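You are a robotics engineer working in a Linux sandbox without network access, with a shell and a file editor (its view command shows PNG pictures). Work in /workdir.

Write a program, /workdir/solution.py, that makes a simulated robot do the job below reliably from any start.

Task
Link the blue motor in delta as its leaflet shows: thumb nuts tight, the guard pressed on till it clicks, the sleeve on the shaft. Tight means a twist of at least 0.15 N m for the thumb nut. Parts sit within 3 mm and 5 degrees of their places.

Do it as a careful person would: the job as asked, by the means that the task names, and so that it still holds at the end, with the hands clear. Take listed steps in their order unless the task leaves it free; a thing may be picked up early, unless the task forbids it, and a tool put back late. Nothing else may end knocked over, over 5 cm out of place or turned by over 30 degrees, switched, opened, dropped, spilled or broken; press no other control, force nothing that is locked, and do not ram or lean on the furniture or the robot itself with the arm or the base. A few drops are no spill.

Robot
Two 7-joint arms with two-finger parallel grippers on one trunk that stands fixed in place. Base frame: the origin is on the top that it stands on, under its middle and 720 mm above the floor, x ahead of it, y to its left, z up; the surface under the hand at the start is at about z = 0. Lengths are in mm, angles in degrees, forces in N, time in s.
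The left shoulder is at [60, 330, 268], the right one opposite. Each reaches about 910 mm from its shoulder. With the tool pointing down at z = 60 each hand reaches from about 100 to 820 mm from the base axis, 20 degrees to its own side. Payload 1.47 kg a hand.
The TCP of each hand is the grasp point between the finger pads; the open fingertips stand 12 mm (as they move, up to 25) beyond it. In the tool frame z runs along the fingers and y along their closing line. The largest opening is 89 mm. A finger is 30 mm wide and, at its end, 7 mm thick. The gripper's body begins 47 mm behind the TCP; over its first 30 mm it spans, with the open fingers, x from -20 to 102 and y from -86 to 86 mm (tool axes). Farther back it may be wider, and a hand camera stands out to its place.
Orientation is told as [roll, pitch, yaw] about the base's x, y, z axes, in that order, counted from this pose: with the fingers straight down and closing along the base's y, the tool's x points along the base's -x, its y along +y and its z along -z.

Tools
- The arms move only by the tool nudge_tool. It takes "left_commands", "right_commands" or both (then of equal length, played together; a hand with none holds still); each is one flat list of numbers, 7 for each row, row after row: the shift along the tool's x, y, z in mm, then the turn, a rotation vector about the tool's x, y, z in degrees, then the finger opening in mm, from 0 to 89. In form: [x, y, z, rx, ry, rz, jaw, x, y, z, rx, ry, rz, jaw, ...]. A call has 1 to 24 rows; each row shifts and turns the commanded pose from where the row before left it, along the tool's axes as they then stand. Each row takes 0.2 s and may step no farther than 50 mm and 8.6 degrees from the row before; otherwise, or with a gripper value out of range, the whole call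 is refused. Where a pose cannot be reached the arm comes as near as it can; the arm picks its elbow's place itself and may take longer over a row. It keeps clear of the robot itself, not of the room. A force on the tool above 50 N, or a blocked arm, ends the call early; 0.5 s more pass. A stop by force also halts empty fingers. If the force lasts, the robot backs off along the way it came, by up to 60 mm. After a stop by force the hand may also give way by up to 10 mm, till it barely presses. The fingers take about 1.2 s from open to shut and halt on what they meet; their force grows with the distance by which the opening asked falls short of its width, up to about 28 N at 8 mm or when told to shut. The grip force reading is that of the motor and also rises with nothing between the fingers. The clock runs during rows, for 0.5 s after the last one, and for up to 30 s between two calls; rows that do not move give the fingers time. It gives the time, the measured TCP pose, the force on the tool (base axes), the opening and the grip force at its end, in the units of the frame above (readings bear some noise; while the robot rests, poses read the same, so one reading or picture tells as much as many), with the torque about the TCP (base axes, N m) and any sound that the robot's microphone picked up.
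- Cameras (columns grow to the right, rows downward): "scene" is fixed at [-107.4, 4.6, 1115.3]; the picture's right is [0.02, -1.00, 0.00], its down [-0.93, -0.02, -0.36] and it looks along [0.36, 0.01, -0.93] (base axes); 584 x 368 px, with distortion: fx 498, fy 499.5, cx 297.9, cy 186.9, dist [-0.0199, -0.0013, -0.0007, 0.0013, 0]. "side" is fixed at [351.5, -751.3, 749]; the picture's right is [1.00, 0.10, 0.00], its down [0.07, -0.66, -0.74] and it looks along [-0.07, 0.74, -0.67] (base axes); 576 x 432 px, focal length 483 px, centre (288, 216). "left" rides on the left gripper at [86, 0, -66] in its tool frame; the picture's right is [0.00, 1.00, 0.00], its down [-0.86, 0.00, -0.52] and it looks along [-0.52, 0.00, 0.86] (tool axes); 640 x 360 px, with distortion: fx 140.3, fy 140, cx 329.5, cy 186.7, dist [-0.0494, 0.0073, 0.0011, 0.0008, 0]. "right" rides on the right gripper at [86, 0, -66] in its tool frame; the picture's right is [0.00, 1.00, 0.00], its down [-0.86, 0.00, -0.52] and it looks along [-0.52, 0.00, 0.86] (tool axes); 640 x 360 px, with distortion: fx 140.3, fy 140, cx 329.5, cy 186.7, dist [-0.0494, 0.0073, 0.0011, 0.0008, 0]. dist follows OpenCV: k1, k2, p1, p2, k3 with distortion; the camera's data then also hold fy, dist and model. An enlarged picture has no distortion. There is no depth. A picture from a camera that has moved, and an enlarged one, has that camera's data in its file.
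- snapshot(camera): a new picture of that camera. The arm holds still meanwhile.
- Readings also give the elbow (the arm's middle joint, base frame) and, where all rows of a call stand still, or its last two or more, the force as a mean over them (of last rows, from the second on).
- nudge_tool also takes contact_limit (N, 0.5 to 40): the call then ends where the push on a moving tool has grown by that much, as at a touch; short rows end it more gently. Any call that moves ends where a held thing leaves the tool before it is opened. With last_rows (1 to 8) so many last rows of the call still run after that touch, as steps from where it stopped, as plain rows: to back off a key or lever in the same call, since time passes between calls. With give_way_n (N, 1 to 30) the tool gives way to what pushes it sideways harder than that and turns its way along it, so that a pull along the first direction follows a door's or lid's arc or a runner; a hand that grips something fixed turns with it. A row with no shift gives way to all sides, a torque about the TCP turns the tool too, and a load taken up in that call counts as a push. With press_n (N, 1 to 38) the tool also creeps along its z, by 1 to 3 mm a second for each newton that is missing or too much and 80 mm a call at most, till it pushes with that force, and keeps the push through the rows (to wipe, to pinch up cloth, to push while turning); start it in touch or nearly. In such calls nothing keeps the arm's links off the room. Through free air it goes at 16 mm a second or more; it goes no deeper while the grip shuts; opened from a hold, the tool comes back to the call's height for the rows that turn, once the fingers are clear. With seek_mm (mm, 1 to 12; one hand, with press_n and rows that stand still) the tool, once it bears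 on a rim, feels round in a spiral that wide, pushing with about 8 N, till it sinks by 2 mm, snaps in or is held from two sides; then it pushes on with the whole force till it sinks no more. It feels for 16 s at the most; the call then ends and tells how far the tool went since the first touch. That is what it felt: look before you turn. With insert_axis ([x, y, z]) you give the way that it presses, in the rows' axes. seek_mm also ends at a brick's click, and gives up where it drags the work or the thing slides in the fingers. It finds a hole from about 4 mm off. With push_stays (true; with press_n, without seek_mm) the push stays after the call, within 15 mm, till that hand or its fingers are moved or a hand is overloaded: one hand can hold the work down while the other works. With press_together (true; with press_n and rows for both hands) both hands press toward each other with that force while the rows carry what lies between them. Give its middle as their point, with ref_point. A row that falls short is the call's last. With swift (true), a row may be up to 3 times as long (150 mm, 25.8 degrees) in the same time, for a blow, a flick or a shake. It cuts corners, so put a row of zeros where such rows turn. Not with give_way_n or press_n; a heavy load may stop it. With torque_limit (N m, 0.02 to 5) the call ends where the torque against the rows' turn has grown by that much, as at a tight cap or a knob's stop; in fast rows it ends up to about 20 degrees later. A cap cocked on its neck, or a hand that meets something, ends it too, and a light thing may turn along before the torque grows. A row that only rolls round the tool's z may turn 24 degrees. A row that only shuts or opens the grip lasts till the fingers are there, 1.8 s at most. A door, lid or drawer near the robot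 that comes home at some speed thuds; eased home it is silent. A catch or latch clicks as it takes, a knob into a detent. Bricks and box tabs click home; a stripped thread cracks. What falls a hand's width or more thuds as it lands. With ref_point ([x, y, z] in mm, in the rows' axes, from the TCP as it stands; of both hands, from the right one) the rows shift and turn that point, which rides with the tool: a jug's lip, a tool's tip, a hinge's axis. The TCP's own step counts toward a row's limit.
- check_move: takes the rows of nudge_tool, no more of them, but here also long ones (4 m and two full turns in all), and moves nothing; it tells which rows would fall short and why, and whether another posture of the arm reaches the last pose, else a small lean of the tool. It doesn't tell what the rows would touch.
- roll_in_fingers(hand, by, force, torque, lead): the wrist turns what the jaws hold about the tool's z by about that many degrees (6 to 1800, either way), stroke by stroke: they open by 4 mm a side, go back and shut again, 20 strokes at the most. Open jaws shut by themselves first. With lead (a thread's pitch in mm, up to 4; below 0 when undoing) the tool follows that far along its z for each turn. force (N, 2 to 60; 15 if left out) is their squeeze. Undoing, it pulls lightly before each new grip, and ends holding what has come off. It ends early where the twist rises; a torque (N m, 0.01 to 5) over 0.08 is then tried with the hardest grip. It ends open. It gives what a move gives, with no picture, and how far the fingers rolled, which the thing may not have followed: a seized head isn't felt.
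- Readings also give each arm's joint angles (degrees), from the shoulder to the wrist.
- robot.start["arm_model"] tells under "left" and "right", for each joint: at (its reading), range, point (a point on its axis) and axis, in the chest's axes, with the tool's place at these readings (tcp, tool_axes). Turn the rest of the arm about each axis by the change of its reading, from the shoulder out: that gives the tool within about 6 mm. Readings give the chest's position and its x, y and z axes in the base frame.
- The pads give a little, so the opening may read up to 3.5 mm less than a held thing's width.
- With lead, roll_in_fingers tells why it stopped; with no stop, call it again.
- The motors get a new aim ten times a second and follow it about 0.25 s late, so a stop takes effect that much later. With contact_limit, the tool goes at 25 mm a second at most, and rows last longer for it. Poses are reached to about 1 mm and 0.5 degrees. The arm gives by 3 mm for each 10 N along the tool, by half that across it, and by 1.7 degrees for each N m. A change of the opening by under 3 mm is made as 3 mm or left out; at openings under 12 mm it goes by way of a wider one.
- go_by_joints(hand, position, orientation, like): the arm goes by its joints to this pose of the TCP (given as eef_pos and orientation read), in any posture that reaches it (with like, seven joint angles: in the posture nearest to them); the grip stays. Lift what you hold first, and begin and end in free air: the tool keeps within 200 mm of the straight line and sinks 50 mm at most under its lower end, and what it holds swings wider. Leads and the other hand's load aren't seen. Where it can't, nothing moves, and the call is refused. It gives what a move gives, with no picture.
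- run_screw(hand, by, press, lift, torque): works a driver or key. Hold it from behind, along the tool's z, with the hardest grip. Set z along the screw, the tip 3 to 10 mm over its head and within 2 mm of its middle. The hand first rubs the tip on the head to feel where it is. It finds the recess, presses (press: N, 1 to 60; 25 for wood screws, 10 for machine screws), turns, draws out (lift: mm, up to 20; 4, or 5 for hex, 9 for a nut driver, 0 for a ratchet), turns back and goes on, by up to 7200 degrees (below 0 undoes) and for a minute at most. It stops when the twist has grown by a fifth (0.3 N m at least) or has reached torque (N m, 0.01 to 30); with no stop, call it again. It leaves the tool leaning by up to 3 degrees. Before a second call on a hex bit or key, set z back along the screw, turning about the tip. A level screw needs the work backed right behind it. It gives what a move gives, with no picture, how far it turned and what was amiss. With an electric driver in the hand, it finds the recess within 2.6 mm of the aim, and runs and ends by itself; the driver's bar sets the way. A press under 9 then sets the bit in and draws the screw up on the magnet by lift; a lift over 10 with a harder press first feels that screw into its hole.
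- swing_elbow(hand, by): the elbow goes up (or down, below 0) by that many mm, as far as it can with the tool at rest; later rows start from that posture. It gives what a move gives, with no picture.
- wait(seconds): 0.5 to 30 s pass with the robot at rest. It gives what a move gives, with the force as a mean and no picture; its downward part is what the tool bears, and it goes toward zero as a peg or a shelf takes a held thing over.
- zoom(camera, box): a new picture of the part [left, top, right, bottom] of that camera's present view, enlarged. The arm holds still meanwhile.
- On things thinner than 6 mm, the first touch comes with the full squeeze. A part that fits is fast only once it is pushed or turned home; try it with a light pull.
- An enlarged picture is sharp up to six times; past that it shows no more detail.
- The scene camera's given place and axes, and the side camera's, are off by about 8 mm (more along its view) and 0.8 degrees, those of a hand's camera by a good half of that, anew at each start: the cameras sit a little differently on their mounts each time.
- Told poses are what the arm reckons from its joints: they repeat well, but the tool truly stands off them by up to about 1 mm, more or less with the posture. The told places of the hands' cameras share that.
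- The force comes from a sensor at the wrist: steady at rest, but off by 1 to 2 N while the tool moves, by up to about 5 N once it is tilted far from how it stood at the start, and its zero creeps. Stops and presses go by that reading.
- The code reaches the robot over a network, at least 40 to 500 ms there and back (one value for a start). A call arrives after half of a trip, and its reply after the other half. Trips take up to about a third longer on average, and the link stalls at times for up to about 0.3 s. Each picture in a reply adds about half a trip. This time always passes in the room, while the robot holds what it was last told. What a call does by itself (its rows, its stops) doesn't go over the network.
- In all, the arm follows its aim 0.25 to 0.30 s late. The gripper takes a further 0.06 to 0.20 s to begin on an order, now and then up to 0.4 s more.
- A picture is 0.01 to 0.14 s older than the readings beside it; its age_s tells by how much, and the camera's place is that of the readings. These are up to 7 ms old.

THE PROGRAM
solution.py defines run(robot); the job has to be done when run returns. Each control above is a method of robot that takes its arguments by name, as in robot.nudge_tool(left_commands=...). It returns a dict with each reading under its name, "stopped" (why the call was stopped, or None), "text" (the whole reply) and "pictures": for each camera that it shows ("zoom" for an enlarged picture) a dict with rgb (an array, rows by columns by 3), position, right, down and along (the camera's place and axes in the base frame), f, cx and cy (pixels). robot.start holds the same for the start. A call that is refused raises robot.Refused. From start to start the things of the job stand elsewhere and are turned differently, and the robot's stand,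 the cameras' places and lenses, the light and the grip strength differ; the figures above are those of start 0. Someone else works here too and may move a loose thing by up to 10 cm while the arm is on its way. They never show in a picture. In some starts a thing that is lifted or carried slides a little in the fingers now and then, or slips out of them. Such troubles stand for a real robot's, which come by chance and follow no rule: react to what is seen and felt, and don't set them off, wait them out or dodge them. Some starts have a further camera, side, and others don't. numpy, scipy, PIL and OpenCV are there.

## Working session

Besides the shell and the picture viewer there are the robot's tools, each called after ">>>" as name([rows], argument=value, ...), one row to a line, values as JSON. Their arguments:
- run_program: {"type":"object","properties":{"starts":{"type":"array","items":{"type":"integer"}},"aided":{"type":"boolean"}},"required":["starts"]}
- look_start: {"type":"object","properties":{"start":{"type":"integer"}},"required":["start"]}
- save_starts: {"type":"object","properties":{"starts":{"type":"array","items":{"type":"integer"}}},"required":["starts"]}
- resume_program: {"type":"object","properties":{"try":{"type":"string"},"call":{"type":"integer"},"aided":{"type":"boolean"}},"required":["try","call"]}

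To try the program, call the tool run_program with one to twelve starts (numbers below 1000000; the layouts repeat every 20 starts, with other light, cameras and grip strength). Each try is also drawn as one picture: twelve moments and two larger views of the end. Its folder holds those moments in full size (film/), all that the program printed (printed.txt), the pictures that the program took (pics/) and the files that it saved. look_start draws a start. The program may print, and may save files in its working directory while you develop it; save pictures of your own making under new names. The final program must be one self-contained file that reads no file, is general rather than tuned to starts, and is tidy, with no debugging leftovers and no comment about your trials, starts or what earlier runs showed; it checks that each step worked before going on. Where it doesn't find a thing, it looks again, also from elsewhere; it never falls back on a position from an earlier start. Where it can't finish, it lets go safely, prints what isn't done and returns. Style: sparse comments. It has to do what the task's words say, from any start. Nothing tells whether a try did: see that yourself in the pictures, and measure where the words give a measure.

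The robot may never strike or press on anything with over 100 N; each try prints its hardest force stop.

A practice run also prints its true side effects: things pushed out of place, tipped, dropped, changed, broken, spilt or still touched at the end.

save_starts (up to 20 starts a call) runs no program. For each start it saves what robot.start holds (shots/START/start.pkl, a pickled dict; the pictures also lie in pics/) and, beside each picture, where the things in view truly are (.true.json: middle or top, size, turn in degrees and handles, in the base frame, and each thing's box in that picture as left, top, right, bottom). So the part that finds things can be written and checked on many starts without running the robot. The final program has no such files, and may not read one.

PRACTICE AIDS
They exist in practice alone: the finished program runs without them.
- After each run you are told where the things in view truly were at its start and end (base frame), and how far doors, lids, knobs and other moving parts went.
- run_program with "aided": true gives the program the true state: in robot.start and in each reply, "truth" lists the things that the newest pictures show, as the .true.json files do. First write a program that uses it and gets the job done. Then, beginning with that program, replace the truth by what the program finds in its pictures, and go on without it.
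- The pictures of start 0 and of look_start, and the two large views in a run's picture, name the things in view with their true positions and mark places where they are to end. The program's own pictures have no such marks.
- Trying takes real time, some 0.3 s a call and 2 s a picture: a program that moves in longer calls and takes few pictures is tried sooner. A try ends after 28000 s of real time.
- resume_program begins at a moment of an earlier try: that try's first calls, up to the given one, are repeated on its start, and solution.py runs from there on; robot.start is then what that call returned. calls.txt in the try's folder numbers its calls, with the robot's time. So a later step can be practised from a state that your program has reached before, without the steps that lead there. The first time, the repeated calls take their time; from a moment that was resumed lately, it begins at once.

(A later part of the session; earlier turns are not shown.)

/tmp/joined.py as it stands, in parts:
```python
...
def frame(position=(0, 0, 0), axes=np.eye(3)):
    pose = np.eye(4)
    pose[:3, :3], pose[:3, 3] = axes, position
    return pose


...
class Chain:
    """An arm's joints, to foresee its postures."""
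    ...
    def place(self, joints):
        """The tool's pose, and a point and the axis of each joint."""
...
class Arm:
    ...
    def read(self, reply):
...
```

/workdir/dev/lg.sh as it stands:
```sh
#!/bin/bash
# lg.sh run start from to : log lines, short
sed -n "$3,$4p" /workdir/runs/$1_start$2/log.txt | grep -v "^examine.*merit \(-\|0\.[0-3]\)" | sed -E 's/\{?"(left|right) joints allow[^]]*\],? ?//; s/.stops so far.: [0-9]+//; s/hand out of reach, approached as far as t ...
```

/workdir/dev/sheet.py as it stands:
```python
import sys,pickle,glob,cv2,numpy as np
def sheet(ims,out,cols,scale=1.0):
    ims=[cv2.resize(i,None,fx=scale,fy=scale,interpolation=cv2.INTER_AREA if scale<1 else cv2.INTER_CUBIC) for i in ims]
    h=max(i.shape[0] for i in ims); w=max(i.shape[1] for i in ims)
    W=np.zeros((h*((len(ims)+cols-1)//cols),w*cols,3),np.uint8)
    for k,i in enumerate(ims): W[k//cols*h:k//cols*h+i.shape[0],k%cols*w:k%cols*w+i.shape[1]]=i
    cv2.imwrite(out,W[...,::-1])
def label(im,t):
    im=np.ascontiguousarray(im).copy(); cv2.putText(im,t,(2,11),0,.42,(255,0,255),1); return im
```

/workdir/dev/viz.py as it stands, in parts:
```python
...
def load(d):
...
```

```bash
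cd /workdir; dev/lg.sh 028 106 273 334 220; echo ......; dev/lg.sh 028 106 689 800 200
```

```text
attempt ======== thumb nut 1 t=286.7 real=493 cpu=67
  #276 t=294.2 l n=1 [252.0 -0.5 231.3] [1.8 2.1 -179.4] F [0.1 -0.2 -0.2] Tz -0.01 o 44.8 q 56 -19 4 136 0 60 60 ez 562   
  #277 t=296.5 l n=0 [393.3 365.2 264.5] [-0.6 1.4 -169.7] F [0.5 -0.1 0.0] Tz -0.01 o 44.8 q -8 -29 2 138 0 69 4 ez 550 {'like': '-8 -29 2 138 0 69 4'}  
  #278 t=298.8 l n=0 [149.4 600.0 290.0] [-0.1 0.0 -160.0] F [0.4 -0.1 0.1] Tz 0.0 o 44.8 q -73 -39 1 140 0 78 -52 ez 529 {'like': '-72 -39 0 140 0 79 -52'}  
  #280 t=299.8 l n=1 [149.9 600.0 289.9] [-0.2 0.0 -160.0] F [0.8 -0.1 -0.1] Tz 0.0 o 44.8 q -73 -39 1 140 0 78 -52 ez 529   
  #281 check right : row 1 (row 1: meets the robot's body; short by 317.0 mm and 69.0 degrees; other posture)
  #283 t=301.9 r n=1 [150.4 -599.2 289.9] [0.1 0.0 160.1] F [-0.4 0.0 0.4] Tz -0.01 o 30.0 q -72 -39 1 140 0 78 -52 ez 529   
  #284 t=304.1 r n=0 [292.7 -338.0 231.8] [-2.8 -8.6 -147.3] F [-0.6 -0.2 0.6] Tz -0.01 o 30.0 q -1 -41 1 150 -2 80 -32 ez 523 {'like': '-1 -42 1 150 -2 80 -32'}  
  #285 t=306.4 r n=0 [131.8 -170.0 180.4] [0.0 -17.9 -95.3] F [-0.5 -0.3 0.5] Tz 0.01 o 30.0 q 68 -44 3 160 -3 82 -14 ez 514 {'like': '70 -44 1 160 -3 82 -13'}  
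  #287 t=307.6 r n=2 [132.0 -169.2 103.4] [0.0 -18.2 -95.2] F [-0.8 -0.3 0.2] Tz 0.03 o 30.0 q 68 -35 4 168 -2 65 -13 ez 538   
approach -> True
examine -> #288 nut [ 131.1 -185.2   20.5] tilt 0 x2 merit 0.95
recheck -> True
  #290 t=311.0 r n=1 [131.2 -170.7 101.9] [0.1 -18.0 -90.4] F [-0.5 -0.3 0.3] Tz 0.02 o 30.0 q 69 -36 4 169 -4 64 -16 ez 535   
approach -> True
pick right nut hold 7 [ 131.1 -179.8   42.7] z[-0.   -0.31 -0.95] x89.6
  #291 t=313.5 r n=5 [131.4 -178.5 56.1] [0.0 -18.0 -90.4] F [-0.8 -0.2 0.4] Tz 0.03 o 30.0 q 68 -28 4 174 -4 52 -15 ez 551 {cl6}  
  #292 t=315.2 r n=5 [131.8 -179.2 43.1] [0.0 -17.9 -90.4] F [-0.7 0.2 0.5] Tz 0.04 o 30.0 q 67 -25 5 174 -5 48 -15 ez 556 {cl6}  
  #293 t=316.7 r n=1 [131.7 -179.9 42.0] [0.0 -18.0 -90.4] F [-0.7 -0.3 0.4] Tz 0.02 o 20.7 q 67 -25 5 174 -5 47 -15 ez 556   
  #294 t=318.2 r n=4 [131.1 -170.7 102.5] [0.0 -18.0 -90.4] F [-0.6 -0.1 -0.3] Tz 0.02 o 20.7 q 70 -36 3 169 -4 64 -16 ez 536   
sight_held [ 4.7 -0.  34.3] z[-0.31  0.   -0.95] x-75.7
sight_held -> #295 True [ 6.  -0.1 31.4] z[-0.32 -0.   -0.95] x-75.8 0.85
pick -> True
  #298 t=320.2 r n=3 [131.1 -170.4 230.1] [0.1 -18.0 -90.5] F [-0.7 0.1 0.6] Tz 0.03 o 20.7 q 69 -47 3 153 -3 91 -18 ez 507   
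  #299 t=321.7 r n=0 [226.4 -97.6 239.9] [-0.6 -19.5 -101.2] F [0.3 -2.2 -1.4] Tz -0.04 o 0.0 q 57 -21 2 134 -5 85 -18 ez 561 {'like': '54 -12 1 127 -6 82 -18'} {'stopped': 'stopped (right hand): the held thing left the 
travel NO right [274.2 -75.5 205.3] z[-0.09 -0.31 -0.95] x74.4
line_up -> False
look_for_dropped WARN
  #300 t=323.2 r n=1 [225.0 -97.0 261.3] [-0.5 -19.1 -100.9] F [-0.6 -0.2 0.3] Tz 0.02 o 60.5 q 57 -22 2 131 -5 89 -19 ez 560   
examine -> #302 nut [ 140.5 -249.9   19.3] tilt 90 x35 merit 0.89
examine -> #303 nut [ 116.2 -246.2    9.9] tilt 90 x-165 merit 0.89
  #309 t=330.9 r n=1 [224.9 -97.1 261.3] [-0.5 -19.1 -100.9] F [-0.6 -0.2 0.2] Tz 0.02 o 60.5 q 57 -22 2 131 -5 89 -19 ez 560   
  #310 t=332.1 r n=0 [237.0 -64.4 249.5] [0.0 -0.1 -123.9] F [-0.5 -0.2 0.3] Tz -0.01 o 60.5 q 56 -31 1 142 0 69 -0 ez 547 {'like': '56 -31 0 142 0 69 -0'}  
  #312 t=333.2 r n=1 [236.4 -64.8 250.9] [0.0 0.0 -123.3] F [-0.6 -0.2 0.2] Tz -0.02 o 60.5 q 56 -31 0 142 0 69 -1 ez 546   
sight_motor -> #313 True [252.5 -40.6 156.5] z[0. 0. 1.] x0.1 0.85
examine -> #315 nut [246.9 -36.8 166.4] tilt 90 x158 merit 0.43
  #323 t=344.6 r n=1 [236.0 -65.6 250.6] [0.0 0.0 -123.8] F [-0.7 -0.1 0.2] Tz -0.01 o 60.5 q 56 -31 1 142 0 69 -0 ez 546   
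sight_motor -> #324 True [252.7 -40.4 156.4] z[0. 0. 1.] x0.2 0.85
tighten_left_nut -> #325 False 0.2
attempt -> False
attempt ======== thumb nut 1 t=344.6 real=571 cpu=89
......
attempt ======== thumb nut 5 t=867.7 real=1390 cpu=117
  #666 t=871.1 r n=1 [232.7 -40.5 247.8] [-0.1 0.2 94.4] F [0.0 -0.5 -0.7] Tz -0.01 o 29.7 q 36 -28 20 139 10 69 136 ez 549   
  #667 t=875.0 r n=0 [131.8 -196.4 229.9] [-0.1 -24.1 -89.5] F [-0.1 -0.4 -0.4] Tz 0.01 o 29.7 q 70 -46 3 153 -6 96 -19 ez 508 {'like': '71 -46 2 153 -6 96 -18'}  
  #669 t=876.4 r n=3 [131.3 -196.2 100.9] [-0.2 -24.4 -89.5] F [0.0 -0.7 -0.3] Tz 0.01 o 29.7 q 69 -35 4 169 -6 69 -16 ez 539   
approach -> True
examine -> #670 nut [ 140.7 -245.8   21.4] tilt 90 x-165 merit 0.85
recheck -> True
approach -> WARN no grasp
look_again WARN nut [ 140.72 -245.78   21.44]
look_from [-111.35 -206.42]
  #671 check right : row 1 (row 1: meets the robot's body; short by 367.0 mm and 92.0 degrees; other posture)
  #673 t=880.2 r n=2 [131.0 -196.3 179.5] [0.1 -23.7 -89.7] F [-0.1 -0.3 -0.5] Tz 0.0 o 29.7 q 69 -45 4 160 -5 87 -18 ez 512   
  #674 t=882.5 r n=0 [280.6 -340.9 229.1] [-4.0 -11.7 -144.5] F [0.1 0.0 -0.3] Tz 0.0 o 29.7 q -1 -41 2 150 -3 83 -35 ez 524 {'like': '-2 -41 2 150 -2 83 -35'}  
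  #675 t=884.9 r n=0 [149.4 -600.3 290.3] [-0.2 0.1 159.8] F [0.3 -0.2 -0.4] Tz -0.01 o 29.7 q -72 -39 0 140 0 79 -52 ez 530 {'like': '-72 -39 0 140 0 78 -52'}  
  #677 t=886.0 r n=1 [151.2 -599.5 290.1] [0.3 -0.1 159.9] F [0.1 -0.3 -0.5] Tz 0.0 o 29.7 q -72 -39 1 140 0 78 -52 ez 529   
  #678 check left : row 1 (row 1: meets the robot's body; short by 662.0 mm and 50.0 degrees; none)
travel NO left [ 170.  -331.8  285. ] z[ 0. -0. -1.] x90.0
  #681 t=888.3 r n=1 [151.1 -599.6 289.9] [0.3 -0.1 160.3] F [0.0 -0.3 -0.6] Tz 0.0 o 88.8 q -72 -39 1 140 0 78 -52 ez 529   
  #682 t=891.3 r n=0 [300.7 -359.8 290.5] [0.2 0.4 125.1] F [0.1 -0.3 -0.4] Tz 0.0 o 88.8 q -8 -48 1 145 0 83 47 ez 502 {'like': '-8 -48 1 145 0 83 47'}  
  #683 t=894.1 r n=0 [169.9 -159.9 284.3] [-0.2 0.2 90.2] F [0.2 -0.6 -0.5] Tz 0.0 o 88.8 q 54 -58 2 150 1 87 145 ez 469 {'like': '56 -58 1 150 0 87 147'}  
  #685 t=895.1 r n=1 [170.3 -160.0 285.8] [0.2 -0.1 89.7] F [0.2 -0.4 -0.5] Tz -0.01 o 88.8 q 54 -58 2 150 2 88 145 ez 470   
look_from -> guard[325 224 37] sleeve[196 -313 21] nut[141 -250 19] nut[116 -246 10]
attempt -> False
attempt ======== thumb nut 5 t=895.1 real=1459 cpu=137
  #701 t=917.2 r n=1 [170.2 -160.0 285.6] [0.2 -0.1 89.7] F [0.3 -0.3 -0.3] Tz 0.0 o 30.0 q 54 -58 2 150 2 88 145 ez 470   
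  #702 t=921.1 r n=0 [175.7 -192.3 231.5] [-10.6 -14.5 -118.1] F [0.1 -0.2 -0.2] Tz -0.01 o 30.0 q 61 -47 -14 152 -2 90 -8 ez 504 {'like': '63 -48 -16 152 -3 90 -6'}  
  #703 t=924.9 r n=0 [165.2 -235.3 179.6] [-0.1 35.0 30.5] F [0.2 -0.1 -0.2] Tz 0.0 o 30.0 q 71 -38 -32 154 -8 93 -158 ez 526 {'like': '71 -38 -33 154 -8 93 -158'}  
  #705 t=926.2 r n=2 [165.3 -236.2 98.5] [-0.1 35.2 30.6] F [0.2 -0.2 -0.1] Tz -0.01 o 30.0 q 72 -26 -38 162 -9 75 -163 ez 549   
approach -> True
examine -> #706 nut [ 140.9 -247.9   21.4] tilt 90 x24 merit 0.92
recheck -> True
  #708 t=929.8 r n=1 [164.3 -232.9 98.4] [-0.1 35.0 30.5] F [0.2 -0.1 -0.1] Tz -0.01 o 30.0 q 73 -26 -38 162 -9 75 -162 ez 549   
approach -> True
pick right nut hold 0 [ 149.3 -242.8   41.6] z[-0.49 -0.3  -0.82] x-148.9
  #709 t=932.3 r n=5 [153.3 -239.5 55.4] [0.2 34.7 31.2] F [0.0 0.0 -0.1] Tz 0.01 o 30.0 q 74 -19 -40 166 -8 64 -166 ez 558 {cl6}  
  #710 t=934.0 r n=5 [149.7 -241.9 41.8] [0.2 34.7 31.2] F [0.2 -0.2 -0.1] Tz -0.01 o 30.0 q 75 -16 -41 168 -7 60 -167 ez 560 {cl6}  
  #711 t=935.3 r n=1 [149.6 -242.0 41.7] [0.2 34.7 31.2] F [0.2 0.1 -0.1] Tz 0.0 o 19.3 q 75 -16 -41 168 -7 60 -167 ez 560   
  #712 t=936.8 r n=4 [164.3 -232.7 99.6] [-0.1 35.0 31.1] F [0.1 -0.2 -0.4] Tz -0.02 o 19.3 q 72 -26 -37 162 -9 75 -163 ez 550   
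sight_held [ 6.6  0.  29.3] z[-0.82 -0.   -0.57] x-0.0
sight_held -> #713 True [ 6.3 -0.1 30. ] z[-0.82  0.   -0.58] x0.0 0.86
pick -> True
line_up -> False
put_down 
  #714 check right : row 1 (row 1: joint 7 at its end (1 is at the shoulder); short by 133.0 mm and 47.0 degrees; other posture)
  #716 t=968.2 r n=1 [164.4 -233.0 129.8] [-0.1 34.9 31.0] F [-0.2 0.0 -0.6] Tz 0.02 o 19.3 q 71 -31 -34 159 -9 82 -161 ez 541   
  #717 t=974.4 r n=0 [415.4 -340.5 129.6] [-0.2 35.6 134.9] F [0.0 -0.2 -0.4] Tz 0.03 o 19.3 q 5 -22 2 163 -62 30 105 ez 559 {'like': '7 -22 0 163 -62 31 105'}  
  #719 t=975.5 r n=1 [415.2 -340.6 90.1] [-0.1 35.2 134.9] F [0.0 -0.2 -0.5] Tz 0.02 o 19.3 q 1 -13 4 162 -75 26 119 ez 565   
  #720 t=978.2 r n=6 [428.5 -354.1 43.0] [-0.1 35.2 135.0] F [-0.1 -0.2 -0.4] Tz 0.03 o 19.3 q -1 1 3 156 -95 25 137 ez 560 {cl6}  
  #721 t=980.1 r n=6 [428.9 -353.9 33.3] [-0.1 35.2 135.0] F [0.0 -0.2 -0.1] Tz 0.03 o 19.3 q -1 3 3 155 -98 25 140 ez 558 {cl4}  
  #722 t=981.4 r n=1 [428.8 -353.8 33.2] [-0.1 35.2 135.0] F [-0.2 -0.3 -0.1] Tz 0.03 o 29.7 q -1 3 3 155 -98 25 140 ez 558   
  #723 t=982.9 r n=4 [415.2 -340.2 90.0] [-0.2 35.6 135.0] F [0.0 -0.2 -0.2] Tz 0.01 o 29.7 q 1 -13 4 162 -76 26 120 ez 565   
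put_down -> [ 444.5 -369.4   12. ] z[-0.71  0.71 -0.  ] x-72.1
  #726 t=984.3 r n=2 [414.8 -340.9 180.2] [-0.1 35.6 135.0] F [-0.1 -0.3 -0.2] Tz 0.03 o 29.7 q 9 -31 1 162 -49 38 92 ez 546   
  #727 t=987.0 r n=0 [236.5 -65.0 252.5] [0.2 0.0 -123.6] F [0.1 0.0 -0.2] Tz 0.01 o 29.7 q 56 -31 0 141 -0 70 0 ez 546 {'like': '56 -31 0 141 0 70 -0'}  
  #729 t=988.0 r n=1 [236.3 -65.3 251.7] [-0.1 0.0 -123.6] F [0.0 -0.2 -0.1] Tz 0.01 o 29.7 q 56 -31 0 142 0 69 -0 ez 546   
sight_motor -> #730 True [252.9 -40.3 156.7] z[0. 0. 1.] x-0.1 0.86
tighten_left_nut -> #731 False 0.25
attempt -> False
attempt ======== thumb nut 5 t=988.0 real=1591 cpu=172
  #734 t=991.2 r n=1 [236.3 -65.3 251.8] [-0.1 0.0 -123.6] F [0.0 -0.2 -0.2] Tz 0.0 o 29.7 q 56 -31 0 142 0 69 -0 ez 546   
  #735 t=993.4 r n=0 [424.3 17.6 294.7] [-35.6 38.6 -175.1] F [0.3 0.2 -0.5] Tz 0.0 o 29.7 q 46 -18 3 144 57 6 -24 ez 563 {'like': '45 -18 4 144 57 6 -23'}  
  #736 t=995.5 r n=0 [406.2 -332.0 230.1] [-0.2 52.1 135.1] F [0.3 -0.1 -0.3] Tz -0.01 o 29.7 q 35 -5 6 147 113 -58 -45 ez 564 {'like': '34 -5 7 147 113 -58 -46'}  
  #738 t=997.1 r n=4 [406.5 -331.7 83.1] [0.0 52.0 135.1] F [0.0 -0.2 -0.1] Tz 0.03 o 29.7 q 37 23 7 156 88 -55 -1 ez 516   
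approach -> True
examine -> #739 nut [ 436.9 -359.9   11.6] tilt 90 x120 merit 0.95
recheck -> True
  #741 t=999.8 r n=1 [407.3 -330.1 84.5] [-0.2 52.0 135.0] F [0.0 -0.3 -0.2] Tz 0.04 o 29.7 q 37 23 7 156 89 -55 -1 ez 517   
approach -> True
pick right nut hold 0 [ 425.9 -349.    29.6] z[ 0.56 -0.56 -0.62] x-44.8
  #742 t=1001.3 r n=5 [413.3 -335.2 72.6] [-1.0 52.1 134.0] F [0.0 -0.1 -0.2] Tz 0.02 o 29.7 q 36 26 6 156 85 -55 3 ez 509 {cl6} {'stopped': ' 3 (right hand): the arm was blocked; the commanded pose i
  #743 t=1002.2 r n=1 [406.9 -329.4 83.5] [0.0 51.8 135.4] F [0.2 -0.2 0.0] Tz 0.02 o 29.7 q 37 23 7 156 88 -54 -1 ez 517  {'the right wrist leant on something up to 7 N': '' 'hardest press of base tr
pick -> WARN
attempt -> False
attempt ======== thumb nut 5 t=1002.2 real=1608 cpu=174
  #746 t=1006.2 r n=1 [406.4 -329.2 129.7] [-0.1 51.8 135.3] F [-0.1 -0.3 0.1] Tz 0.04 o 29.7 q 36 13 8 155 97 -54 -15 ez 543  {'hardest press of base trunk or arm so far': '44 N'} 
  #747 t=1007.5 r n=0 [409.5 -325.9 131.3] [14.1 55.9 147.3] F [0.0 -0.4 -0.2] Tz 0.04 o 29.7 q 31 20 14 150 99 -63 -20 ez 525 {'like': '30 23 16 149 99 -66 -21'} {'stopped': 'stopped (right hand): th
travel NO right [ 410.1 -323.9   83.9] z[ 0.54 -0.66 -0.52] x-29.3
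  #750 t=1008.9 r n=1 [409.7 -325.7 131.4] [14.0 55.9 147.1] F [0.1 -0.2 -0.2] Tz 0.02 o 29.7 q 31 20 14 150 99 -63 -20 ez 525  {'the right wrist leant on something up to 5 N': '' 'hardest press of ba
  #751 t=1010.1 r n=0 [418.6 -324.4 133.8] [5.5 57.9 139.1] F [-0.2 0.0 -0.2] Tz 0.03 o 29.7 q 32 20 13 151 96 -63 -14 ez 525 {'like': '36 29 8 163 77 -64 24'} {'stopped': 'stopped (right hand): the a
travel NO right [ 400.7 -333.3   83.9] z[ 0.67 -0.53 -0.52] x-60.3
  #754 t=1011.7 r n=1 [418.7 -324.3 133.9] [5.5 58.0 139.1] F [-0.1 -0.1 -0.3] Tz 0.02 o 29.7 q 32 20 13 151 96 -63 -14 ez 525  {'the right wrist leant on something up to 7 N': '' 'hardest press of ba
  #755 t=1012.8 r n=0 [425.5 -322.1 121.9] [-1.8 56.1 132.6] F [0.4 0.1 0.0] Tz 0.0 o 29.7 q 33 21 10 151 93 -60 -9 ez 524 {'like': '36 23 7 156 88 -55 -1'} {'stopped': 'stopped (right hand): the arm 
travel NO right [ 407.2 -330.4   83.5] z[ 0.56 -0.56 -0.62] x-44.8
travel NO right [ 433.  -356.    90.6] z[ 0.  0. -1.] x-44.8
travel NO right [ 425.5 -348.6   91.3] z[ 0.15 -0.15 -0.98] x-44.8
travel NO right [ 440.5 -363.5   91.3] z[-0.15  0.15 -0.98] x-44.8
travel NO right [ 433.  -356.    90.6] z[ 0.  0. -1.] x135.2
travel NO right [ 436.9 -359.9   89.1] z[-0.  0. -1.] x45.2
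```

```bash
cd /workdir; dev/lg.sh 028 128 440 457 220; echo ......; dev/lg.sh 028 128 637 710 200; dev/lg.sh 028 128 775 790 200
```

```text
attempt ======== thumb nut 3 t=543.4 real=851 cpu=71
  #436 t=546.3 r n=1 [233.2 -29.9 247.5] [-0.1 -0.1 -135.6] F [-0.2 -0.1 0.0] Tz 0.01 o 29.6 q 57 -25 3 138 2 67 14 ez 556   
  #437 t=548.2 r n=0 [292.7 -163.6 230.3] [-0.1 -0.3 148.2] F [0.0 0.2 0.4] Tz 0.01 o 29.6 q 33 -38 2 149 2 68 66 ez 532 {'like': '35 -38 0 149 0 68 67'}  
  #439 t=549.7 r n=3 [292.8 -164.6 104.3] [0.2 -0.1 148.9] F [-0.3 0.0 0.1] Tz 0.01 o 29.6 q 32 -25 3 163 2 42 65 ez 556   
approach -> True
examine -> #440 nut [ 293.7 -165.4   22.1] tilt 0 x-2 merit 0.94
recheck -> True
  #442 t=552.8 r n=1 [294.4 -165.1 105.8] [-0.1 0.7 148.4] F [-0.1 0.2 0.0] Tz 0.01 o 29.6 q 32 -25 4 163 2 42 66 ez 555   
approach -> True
pick right nut hold 7 [ 293.7 -165.4   45.1] z[ 0.  0. -1.] x-31.5
  #443 t=555.4 r n=5 [293.7 -164.9 59.2] [-0.3 0.3 148.4] F [-0.2 0.0 -0.4] Tz 0.01 o 29.6 q 32 -16 4 166 2 29 65 ez 564 {cl6}  
  #444 t=557.1 r n=5 [293.8 -164.8 45.6] [0.1 -0.1 148.4] F [0.0 0.1 0.2] Tz 0.01 o 29.6 q 31 -12 4 166 2 26 65 ez 566 {cl6}  
  #445 t=558.6 r n=1 [293.9 -164.8 45.6] [0.1 -0.1 148.4] F [0.0 0.1 0.1] Tz 0.01 o 0.0 q 31 -12 4 166 2 26 65 ez 566   
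  #446 t=560.1 r n=1 [293.9 -164.8 45.6] [0.1 -0.1 148.4] F [-0.2 0.0 0.1] Tz 0.01 o 30.0 q 31 -12 4 166 2 26 65 ez 566   
  #447 t=561.5 r n=3 [293.5 -165.5 105.2] [0.0 -0.1 148.4] F [0.1 -0.2 -0.1] Tz 0.0 o 30.0 q 33 -25 2 163 1 42 66 ez 556   
pick -> WARN
attempt -> False
attempt ======== thumb nut 3 t=561.5 real=872 cpu=74
......
attempt ======== thumb nut 5 t=853.7 real=1352 cpu=86
  #620 check right : row 1 (row 1: joint 2 4 at its end (1 is at the shoulder); short by 256.0 mm and 56.0 degrees; other posture)
  #622 t=856.8 r n=1 [233.6 10.1 246.2] [0.0 0.1 167.9] F [-0.5 0.0 0.0] Tz 0.01 o 29.6 q 57 -18 6 132 2 66 73 ez 563   
  #623 t=859.8 r n=0 [347.0 -255.1 212.2] [-24.6 -8.7 -144.7] F [-0.6 -0.2 0.1] Tz -0.02 o 29.6 q 0 -16 2 136 16 82 -37 ez 564 {'like': '-0 -16 2 136 16 82 -37'}  
  #624 t=862.9 r n=0 [281.6 -439.1 230.4] [-0.2 52.1 -98.7] F [-0.9 -0.3 0.0] Tz -0.09 o 29.6 q -59 -15 0 140 31 98 -148 ez 565 {'like': '-57 -15 -1 140 31 98 -147'}  
  #626 t=864.8 r n=4 [282.0 -438.4 82.9] [-0.4 52.1 -98.8] F [-0.9 -0.7 -0.1] Tz -0.09 o 29.6 q -56 5 0 147 34 75 -160 ez 555   
approach -> True
examine -> #627 nut [ 288.3 -400.    10.8] tilt 90 x-83 merit 0.89
recheck -> True
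  #629 t=868.0 r n=1 [281.3 -442.1 82.3] [0.7 52.1 -98.8] F [-0.9 -0.3 0.3] Tz -0.09 o 29.6 q -56 5 -0 147 34 74 -161 ez 555   
approach -> True
pick right nut hold 0 [ 285.8 -415.3   28.8] z[ 0.13  0.78 -0.62] x80.8
  #630 t=870.6 r n=5 [284.8 -421.4 41.8] [0.4 51.7 -99.0] F [-1.0 -0.2 0.5] Tz -0.1 o 29.6 q -54 10 2 149 38 66 -164 ez 547 {cl6}  
  #631 t=872.4 r n=5 [285.4 -415.6 28.8] [0.4 51.8 -99.1] F [-0.9 -0.5 0.2] Tz -0.09 o 29.6 q -54 13 2 150 40 64 -166 ez 542 {cl6}  
  #632 t=873.9 r n=1 [285.3 -415.6 28.8] [0.3 51.8 -99.1] F [-1.3 -0.5 0.5] Tz -0.13 o 19.2 q -54 13 2 150 40 64 -166 ez 542   
  #633 t=875.4 r n=4 [281.7 -441.2 82.8] [0.3 51.8 -99.1] F [-1.1 0.0 0.0] Tz -0.11 o 19.2 q -56 5 -1 147 34 74 -160 ez 556   
sight_held [ 2.8 -0.  32.6] z[-0.62  0.   -0.79] x0.0
sight_held -> #634 True [ 2.7 -0.1 32.6] z[-0.62  0.   -0.79] x0.0 0.92
pick -> True
  #637 t=878.0 r n=5 [281.3 -441.2 280.6] [0.2 51.9 -98.9] F [-1.0 -0.3 -0.1] Tz -0.09 o 19.2 q -58 -18 -1 134 31 106 -143 ez 563   
  #638 t=880.7 r n=0 [379.3 -381.6 295.0] [-0.1 3.2 -134.8] F [-0.7 -0.2 0.0] Tz 0.01 o 0.0 q -11 -32 0 136 3 75 -57 ez 544 {'like': '-7 -29 0 132 0 77 -50'} {'stopped': 'stopped (right hand): the hel
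travel NO right [291.9  50.7 201.7] z[-0.62 -0.   -0.79] x-0.0
line_up -> False
look_for_dropped WARN
  #639 t=882.1 r n=1 [378.1 -381.8 315.0] [0.1 3.2 -134.8] F [-0.6 -0.4 0.0] Tz 0.02 o 59.6 q -11 -32 0 133 3 78 -57 ez 544  {'heard': 'thud thud'} 
examine -> #641 nut [ 335.  -246.9   21.4] tilt 0 x-2 merit 0.85
  #650 t=895.2 r n=1 [378.2 -381.8 314.9] [0.1 3.2 -134.8] F [-0.3 -0.1 0.0] Tz 0.02 o 59.6 q -11 -32 0 133 3 78 -57 ez 544   
  #651 t=897.5 r n=0 [149.6 -600.1 289.8] [-0.1 0.1 159.8] F [-0.3 -0.1 0.2] Tz 0.01 o 59.6 q -73 -39 1 140 1 78 -52 ez 529 {'like': '-72 -39 0 140 0 78 -52'}  
  #653 t=898.6 r n=1 [150.1 -600.1 289.8] [-0.1 0.0 160.0] F [-0.2 -0.2 -0.2] Tz 0.01 o 59.6 q -73 -39 1 140 1 78 -52 ez 529   
  #656 t=900.0 l n=1 [149.7 600.1 289.9] [0.0 -0.1 -160.3] F [0.0 -0.1 0.4] Tz -0.01 o 44.8 q -72 -39 0 140 0 79 -52 ez 529   
  #657 t=902.2 l n=0 [373.2 365.2 271.5] [-0.1 -0.1 160.5] F [0.2 -0.1 0.0] Tz -0.01 o 44.8 q -6 -32 0 139 0 73 -26 ez 544 {'like': '-7 -32 1 139 0 73 -26'}  
  #658 t=904.5 l n=0 [237.9 36.3 250.5] [-0.2 0.1 121.2] F [0.2 -0.6 0.8] Tz -0.02 o 44.8 q 58 -26 1 138 0 68 -0 ez 555 {'like': '58 -26 0 138 0 68 -0'}  
  #660 t=905.6 l n=1 [238.5 36.6 251.6] [0.4 0.0 121.3] F [0.0 -0.5 0.5] Tz -0.01 o 44.8 q 58 -26 1 138 1 68 -1 ez 555   
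sight_motor -> #661 True [253.    9.8 155.2] z[ 0. -0.  1.] x-0.5 0.89
tighten_left_nut -> #662 False 0.22
attempt -> False
attempt ======== thumb nut 5 t=905.6 real=1423 cpu=99
  #665 t=910.6 l n=1 [238.5 36.7 251.5] [0.3 0.0 121.3] F [0.1 -0.5 0.4] Tz -0.01 o 44.8 q 58 -26 1 138 1 68 -1 ez 555   
  #666 t=912.8 l n=0 [372.5 365.9 271.9] [0.5 0.1 160.7] F [0.2 -0.4 0.0] Tz -0.02 o 44.8 q -7 -32 -0 139 0 73 -26 ez 544 {'like': '-7 -32 1 139 1 73 -26'}  
  #667 t=915.0 l n=0 [149.7 600.4 289.5] [0.0 0.0 -160.0] F [-0.3 -0.5 0.5] Tz -0.02 o 44.8 q -73 -39 1 140 1 78 -52 ez 529 {'like': '-72 -39 0 140 0 78 -52'}  
  #669 t=916.1 l n=1 [149.8 599.8 290.6] [-0.1 -0.1 -160.1] F [0.1 -0.3 0.5] Tz -0.01 o 44.8 q -73 -39 1 140 0 78 -52 ez 529   
  #672 t=917.9 r n=1 [150.3 -600.0 290.0] [0.0 0.0 160.0] F [-0.2 0.1 0.2] Tz 0.01 o 29.6 q -73 -39 1 140 1 78 -52 ez 529   
  #673 t=919.8 r n=0 [329.1 -468.8 193.4] [0.0 -0.4 158.3] F [-0.5 -0.2 -0.1] Tz 0.02 o 29.6 q -28 -31 1 151 0 60 -6 ez 546 {'like': '-28 -32 1 152 0 60 -6'}  
  #674 t=921.6 r n=0 [334.9 -246.4 104.0] [0.1 0.0 156.9] F [-0.4 -0.2 0.1] Tz 0.01 o 29.6 q 16 -24 1 163 0 42 40 ez 557 {'like': '17 -25 0 163 0 41 40'}  
  #676 t=922.8 r n=1 [335.2 -246.8 104.3] [-0.1 0.0 156.9] F [-0.5 -0.2 0.1] Tz 0.01 o 29.6 q 16 -24 0 163 0 41 40 ez 557   
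approach -> True
examine -> #677 nut [ 335.3 -246.6   20.7] tilt 0 x-3 merit 0.96
recheck -> True
  #679 t=925.9 r n=1 [335.1 -246.8 104.4] [-0.1 0.0 162.2] F [-0.4 -0.1 0.1] Tz 0.01 o 29.6 q 17 -24 -0 163 -0 41 35 ez 556   
approach -> True
pick right nut hold 1 [ 335.3 -246.6   43.7] z[-0. -0. -1.] x-18.0
  #680 t=928.5 r n=5 [335.0 -246.8 58.1] [-0.1 0.0 162.1] F [-0.5 -0.1 0.2] Tz 0.0 o 29.6 q 17 -15 -0 165 0 30 35 ez 565 {cl6}  
  #681 t=930.2 r n=5 [334.9 -247.0 44.4] [-0.1 0.0 162.1] F [-0.4 0.0 0.3] Tz 0.0 o 29.6 q 17 -12 -0 166 0 26 35 ez 566 {cl6}  
  #682 t=931.5 r n=1 [334.9 -247.0 44.4] [-0.1 0.0 162.1] F [-0.4 -0.1 0.4] Tz 0.0 o 20.0 q 17 -12 -0 166 0 26 35 ez 566   
  #683 t=933.0 r n=4 [335.3 -247.0 104.0] [-0.1 0.0 162.1] F [-0.2 -0.2 -0.1] Tz 0.02 o 20.0 q 17 -24 0 163 0 41 35 ez 556   
sight_held [ 0.3  0.  35.2] z[-0. -0. -1.] x15.0
sight_held -> #684 True [ 0.5 -0.  34.5] z[-0.01  0.   -1.  ] x15.0 0.93
pick -> True
  #687 t=935.4 r n=4 [334.5 -246.8 279.8] [-0.1 0.0 162.2] F [-0.3 -0.2 0.2] Tz 0.0 o 20.0 q 17 -38 -0 142 -0 77 35 ez 531   
  #688 t=937.9 r n=0 [273.6 48.0 280.1] [0.1 -0.5 -165.6] F [-0.3 -0.1 -0.3] Tz 0.01 o 20.0 q 58 -8 3 117 1 72 46 ez 565 {'like': '60 -8 0 117 0 71 46'}  
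  #690 t=940.0 r n=2 [272.8 50.8 223.0] [-0.1 -0.4 -165.6] F [-0.5 -0.1 -0.4] Tz 0.01 o 20.0 q 57 -6 3 124 1 62 46 ez 565   
attempt ======== thumb nut 6 t=1040.2 real=1647 cpu=104
  #752 t=1042.6 r n=1 [273.4 50.7 248.1] [-0.2 -0.1 -37.8] F [-0.2 -0.1 0.2] Tz 0.02 o 29.6 q 35 -8 24 121 3 66 -84 ez 565   
  #753 t=1045.9 r n=0 [293.7 -165.5 230.0] [0.1 -0.2 178.5] F [-0.4 -0.1 -0.1] Tz 0.01 o 29.6 q 34 -37 1 149 1 68 36 ez 533 {'like': '35 -38 0 149 0 68 37'}  
  #755 t=1047.4 r n=3 [293.9 -165.2 105.1] [0.2 -0.2 178.6] F [-0.6 -0.4 0.3] Tz 0.02 o 29.6 q 33 -25 2 163 1 42 36 ez 556   
approach -> True
look_again WARN nut [ 293.74 -165.35   22.15]
look_from [  39.77 -175.96]
  #759 t=1050.2 r n=2 [293.7 -164.9 180.1] [-0.2 0.3 178.5] F [-0.6 -0.2 0.0] Tz 0.01 o 88.8 q 33 -35 2 156 2 58 35 ez 539   
  #760 t=1053.2 r n=0 [294.0 -79.5 285.5] [0.2 0.1 90.0] F [-0.7 -0.3 0.1] Tz 0.01 o 88.8 q 48 -26 -1 132 -0 74 137 ez 554 {'like': '47 -27 0 133 0 74 137'}  
  #762 t=1054.3 r n=1 [293.8 -78.3 285.1] [-0.3 0.0 90.0] F [-0.5 -0.2 -0.1] Tz 0.02 o 88.8 q 48 -27 -1 133 -1 74 138 ez 554   
look_from -> guard[311 234 37] sleeve[196 -261 21]
recheck -> WARN gone
attempt -> False
attempt ======== thumb nut 6 t=1054.3 real=1661 cpu=105
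look_from (0 320)
```

```bash
cd /workdir; sed -n 782,783p runs/028_start106/log.txt; sed -n 786,790p runs/028_start106/log.txt; grep -l "leant\|hardest press" runs/02[058]_start*/log.txt; cat runs/028_start106/printed.txt | head; ls runs/028_start106 runs/028_start106/film; grep -c . runs/028_start106/calls.txt; sed -n 738,745p runs/028_start106/calls.txt | cut -c1-200
```

```text
  #742 t=1001.3 r n=5 [413.3, -335.2, 72.6] [-1.0, 52.1, 134.0] F [0.0, -0.1, -0.2] Tz 0.02 o 29.7 q 36 26 6 156 85 -55 3 ez 509 {'contact_limit': 6} {'stopped': 'stopped in row 3 (right hand): the arm was blocked; the commanded pose is now the measured one', 'the right wrist leant on something, up to 47 N': '', 'hardest press of base, trunk or arm so far': '44 N'} 
  #743 t=1002.2 r n=1 [406.9, -329.4, 83.5] [0.0, 51.8, 135.4] F [0.2, -0.2, 0.0] Tz 0.02 o 29.7 q 37 23 7 156 88 -54 -1 ez 517  {'the right wrist leant on something, up to 7 N': '', 'hardest press of base, trunk or arm so far': '44 N'} 
attempt ======== thumb nut 5 t=1002.2 real=1608 cpu=174
  #746 t=1006.2 r n=1 [406.4, -329.2, 129.7] [-0.1, 51.8, 135.3] F [-0.1, -0.3, 0.1] Tz 0.04 o 29.7 q 36 13 8 155 97 -54 -15 ez 543  {'hardest press of base, trunk or arm so far': '44 N'} 
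  #747 t=1007.5 r n=0 [409.5, -325.9, 131.3] [14.1, 55.9, 147.3] F [0.0, -0.4, -0.2] Tz 0.04 o 29.7 q 31 20 14 150 99 -63 -20 ez 525 {'like': '30 23 16 149 99 -66 -21'} {'stopped': 'stopped (right hand): the arm was blocked (hand on something outside); the commanded pose is now the measured ', 'the right wrist leant on something, up to 53 N': '', 'hardest press of base, trunk or arm so far': '44 N', 'stopped (right hand)': 'the arm was blocked (hand on something outside); the commanded pose is now the measured one'} 
travel NO right [ 410.1 -323.9   83.9] z[ 0.54 -0.66 -0.52] x-29.3
  #750 t=1008.9 r n=1 [409.7, -325.7, 131.4] [14.0, 55.9, 147.1] F [0.1, -0.2, -0.2] Tz 0.02 o 29.7 q 31 20 14 150 99 -63 -20 ez 525  {'the right wrist leant on something, up to 5 N': '', 'hardest press of base, trunk or arm so far': '44 N'} 
runs/020_start13/log.txt
runs/028_start106/log.txt
Stopped: no further nut can be found and taken up
Not done: thumb nut 6, guard, shaft sleeve
runs/028_start106:
calls.txt
film
film.png
log.txt
pics
postures.pkl
printed.txt
shots.pkl
solution.py

runs/028_start106/film:
00_0s.png
01_65s.png
02_144s.png
03_283s.png
04_539s.png
05_743s.png
06_921s.png
07_1263s.png
08_1727s.png
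09_2126s.png
10_2484s.png
11_2793s.png
2212
738 997.1 s nudge_tool
739 997.3 s zoom
740 998.9 s check_move
741 999.8 s nudge_tool
742 1001.3 s nudge_tool
743 1002.2 s nudge_tool
744 1005.2 s check_move
745 1005.3 s check_move
```

View /workdir/runs/028_start106/film.png

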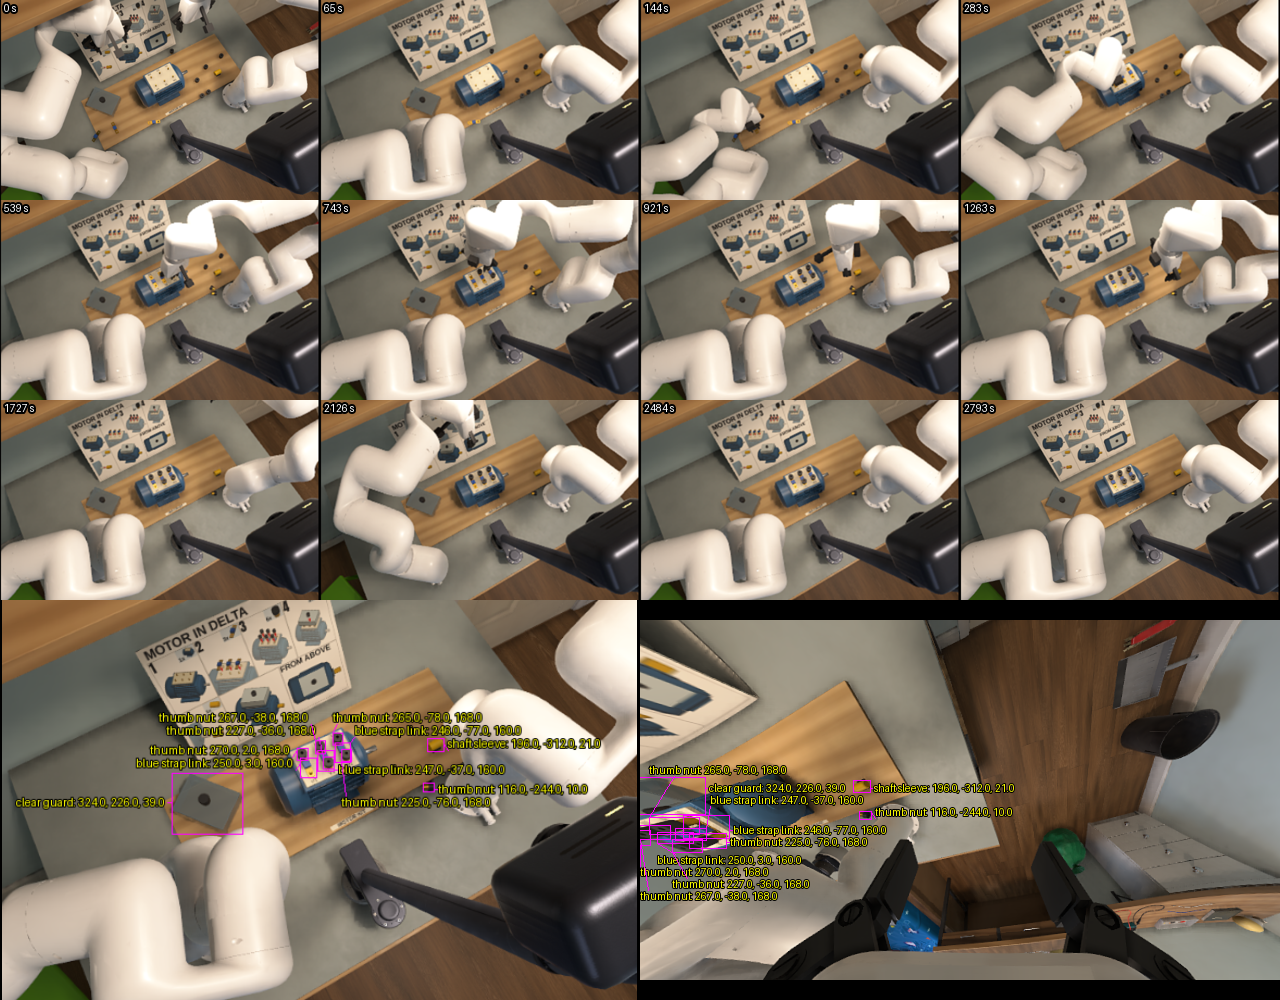

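```bash
cd /workdir/dev; cat viz.py | head -40; cat > lean.py <<'E'
exec(open('/workdir/dev/viz.py').read())
import pickle
st=pickle.load(open('/workdir/shots/0/start.pkl','rb'))
ch={n:Chain(st['arm_model'][n],frame(st['chest position'],np.transpose(st['chest axes']))) for n in('left','right')}
if __name__=='__main__':
  c=ch['right']
  for q in ([36,26,6,156,85,-55,3],[31,20,14,150,99,-63,-20],[32,20,13,151,96,-63,-14],[33,21,10,151,93,-60,-9],[37,23,7,156,88,-55,-1],[0,0,0,0,0,0,0]):
    t,p,a=c.place(np.array(q,float)); print(q,t[:3,3].round()); print(np.c_[p.round(),a.round(2)])
E
python3 lean.py; grep -n "leant\|hardest press" ../runs/020_start13/log.txt | head -3 | cut -c1-400
```

```text
import sys,pickle,glob; sys.path.insert(0,'/workdir/dev')
from sheet import *
import sol; from sol import *
np.set_printoptions(precision=2,suppress=True,linewidth=200)
class FakeArm:
    def __init__(s,name): s.name=name; s.mount=MOUNT; s.white=np.ones(3,np.float32); s.opening=89
def load(d):
    S=pickle.load(open(d+'/shots.pkl','rb')); arms={n:FakeArm(n) for n in('left','right')}
    for s in S:
        if 'jpg' in s['pic']:
            s['pic']['rgb']=cv2.imdecode(s['pic']['jpg'],1)[...,::-1].copy()
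            a=FakeArm(s['arm']); a.mount=s['mount']; a.white=s['white']
        else: a=arms[s['arm']]
        a.opening=s['jaw']; s['view']=View(s['pic'],a,s['tool'])
    return S,arms
def draw(s,model,pose,half=None,z=2,scene=(),text='',gamma=.75):
    v=s['view']; im=(255*(s['pic']['rgb']/255.)**gamma).astype(np.uint8)
    im=cv2.resize(im,None,fx=z,fy=z,interpolation=cv2.INTER_CUBIC)
    if pose is not None:
        P,n,_,m,t=match(model,pose,v,blockers_of(v,scene),3.)
        for q,mm,tt in zip(v.project(apply(pose,P)),m,t):
            cv2.circle(im,tuple(int(round(x*16)) for x in (q+.5)*z-.5),12,(0,255,0) if tt>.5 and abs(mm)<1.3 else (255,0,0),-1,cv2.LINE_AA,4)
    if half:
        c=v.project(apply(pose,np.concatenate([x.points for x in model]).mean(0))) if pose is not None else v.project(s['point'])
        im=cv2.getRectSubPix(im,(2*half*z,2*half*z),tuple(float(int(x*z))+.5 for x in c))
    return label(im,text)
def calib(S,arms,verbose=False):
    plates={}
    for n,a in arms.items():
        T=frame(S[0]['point']); sights=[]
        for s in S:
            if s['tag']!='cal' or s['arm']!=n: continue
            P,su=track(sol.PLATE,T,s['view'],30)
            if su>.6: sights.append((s['view'],P)); T=frame(P[:3,3])
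            else: print('miss',su)
        a.mount,plates[n],e=adjust_mount(sights,a.mount)
        if verbose: print(n,(a.mount-MOUNT)[:3,3],rotvec(inv(MOUNT)@a.mount),plates[n][:3,3],rotvec(plates[n])[2].round(2),round(e,3),[round(float(support(sol.PLATE,plates[n],v)),2) for v,_ in sights],end=' ')
        cols=np.concatenate([v.sample(v.project(apply(plates[n],[[(x,y,0) for x in(-8,0,8) for y in range(-50,51,5)]])))[0] for v,_ in sights])
        a.cream=np.median(cols,0)
        if verbose: print(a.cream)
[36, 26, 6, 156, 85, -55, 3] [ 412. -335.   73.]
[[  60.   -330.    268.      0.      0.      1.  ]
 [  60.   -330.    268.     -0.59    0.81    0.  ]
 [ 164.   -254.    532.      0.35    0.26    0.9 ]
 [ 199.   -223.    509.     -0.66    0.75    0.05]
 [ 238.   -167.    164.     -0.05    0.01   -1.  ]
 [ 238.   -167.    164.      0.69    0.73   -0.03]
 [ 327.   -252.    165.      0.56   -0.56   -0.61]]
[31, 20, 14, 150, 99, -63, -20] [ 411. -325.  133.]
[[  60.   -330.    268.      0.      0.      1.  ]
 [  60.   -330.    268.     -0.52    0.86    0.  ]
 [ 146.   -278.    544.      0.29    0.18    0.94]
 [ 181.   -243.    526.     -0.69    0.71    0.08]
 [ 261.   -127.    205.      0.07    0.19   -0.98]
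 [ 261.   -127.    205.      0.82    0.55    0.17]
 [ 329.   -229.    215.      0.55   -0.64   -0.54]]
[32, 20, 13, 151, 96, -63, -14] [ 417. -322.  135.]
[[  60.   -330.    268.      0.      0.      1.  ]
 [  60.   -330.    268.     -0.53    0.85    0.  ]
 [ 145.   -277.    544.      0.29    0.18    0.94]
 [ 180.   -241.    526.     -0.7     0.71    0.08]
 [ 257.   -131.    202.      0.06    0.17   -0.98]
 [ 257.   -131.    202.      0.78    0.6     0.15]
 [ 330.   -229.    214.      0.58   -0.62   -0.53]]
[33, 21, 10, 151, 93, -60, -9] [ 426. -325.  122.]
[[  60.   -330.    268.      0.      0.      1.  ]
 [  60.   -330.    268.     -0.54    0.84    0.  ]
 [ 148.   -273.    542.      0.3     0.2     0.93]
 [ 184.   -239.    523.     -0.67    0.74    0.06]
 [ 263.   -139.    196.      0.06    0.14   -0.99]
 [ 263.   -139.    196.      0.77    0.62    0.14]
 [ 339.   -235.    205.      0.58   -0.6    -0.55]]
[37, 23, 7, 156, 88, -55, -1] [ 410. -326.   86.]
[[  60.   -330.    268.      0.      0.      1.  ]
 [  60.   -330.    268.     -0.6     0.8     0.  ]
 [ 152.   -261.    538.      0.31    0.24    0.92]
 [ 186.   -227.    518.     -0.69    0.72    0.05]
 [ 236.   -157.    177.     -0.02    0.05   -1.  ]
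 [ 236.   -157.    177.      0.7     0.71    0.02]
 [ 324.   -244.    178.      0.57   -0.55   -0.61]]
[0, 0, 0, 0, 0, 0, 0] [ -41. -330. 1150.]
[[  60. -330.  268.    0.    0.    1.]
 [  60. -330.  268.   -0.    1.    0.]
 [  60. -330.  561.    0.   -0.    1.]
 [ 113. -330.  561.   -0.    1.   -0.]
 [  35. -330.  904.    0.    0.    1.]
 [  35. -330.  904.   -0.    1.   -0.]
 [ -41. -330. 1001.    0.    0.    1.]]
293:  #236 t=346.9 l n=6 [195.8, 113.0, 285.4] [-0.3, 0.3, -89.3] F [-0.5, 0.4, -0.2] Tz -0.02 o 88.5 q 77 116 -173 125 34 169 19 ez 184  {'stopped': 'stopped in row 3 (left hand): the arm was blocked; the commanded pose is now the measured one', "left joints allow a turn about the tool's z of": [10.0, -40.0], 'the left upper arm leant on something, up to 16 N': '', 'stops so far': 1}
294:  #237 t=347.8 l n=0 [195.8, 113.3, 285.5] [-0.3, 0.3, -89.2] F [-0.4, 0.2, -0.1] Tz -0.02 o 88.5 q 77 116 -173 125 34 169 19 ez 184 {'hand': 'left', 'by': 300.0} {'left hand out of reach, approached as far as the arm can': 'row 1', 'the left upper arm leant on something, up to 11 N': '', 'stops so far': 1}
295:  #239 t=352.3 l n=19 [150.7, 600.0, 289.2] [0.3, 0.0, -160.4] F [-0.7, 0.3, 0.0] Tz -0.02 o 88.5 q 61 49 -147 139 24 86 -79 ez 495  {"left joints allow a turn about the tool's z of": [120.0, -310.0], 'the left upper arm leant on something, up to 9 N': '', 'stops so far': 1}
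```

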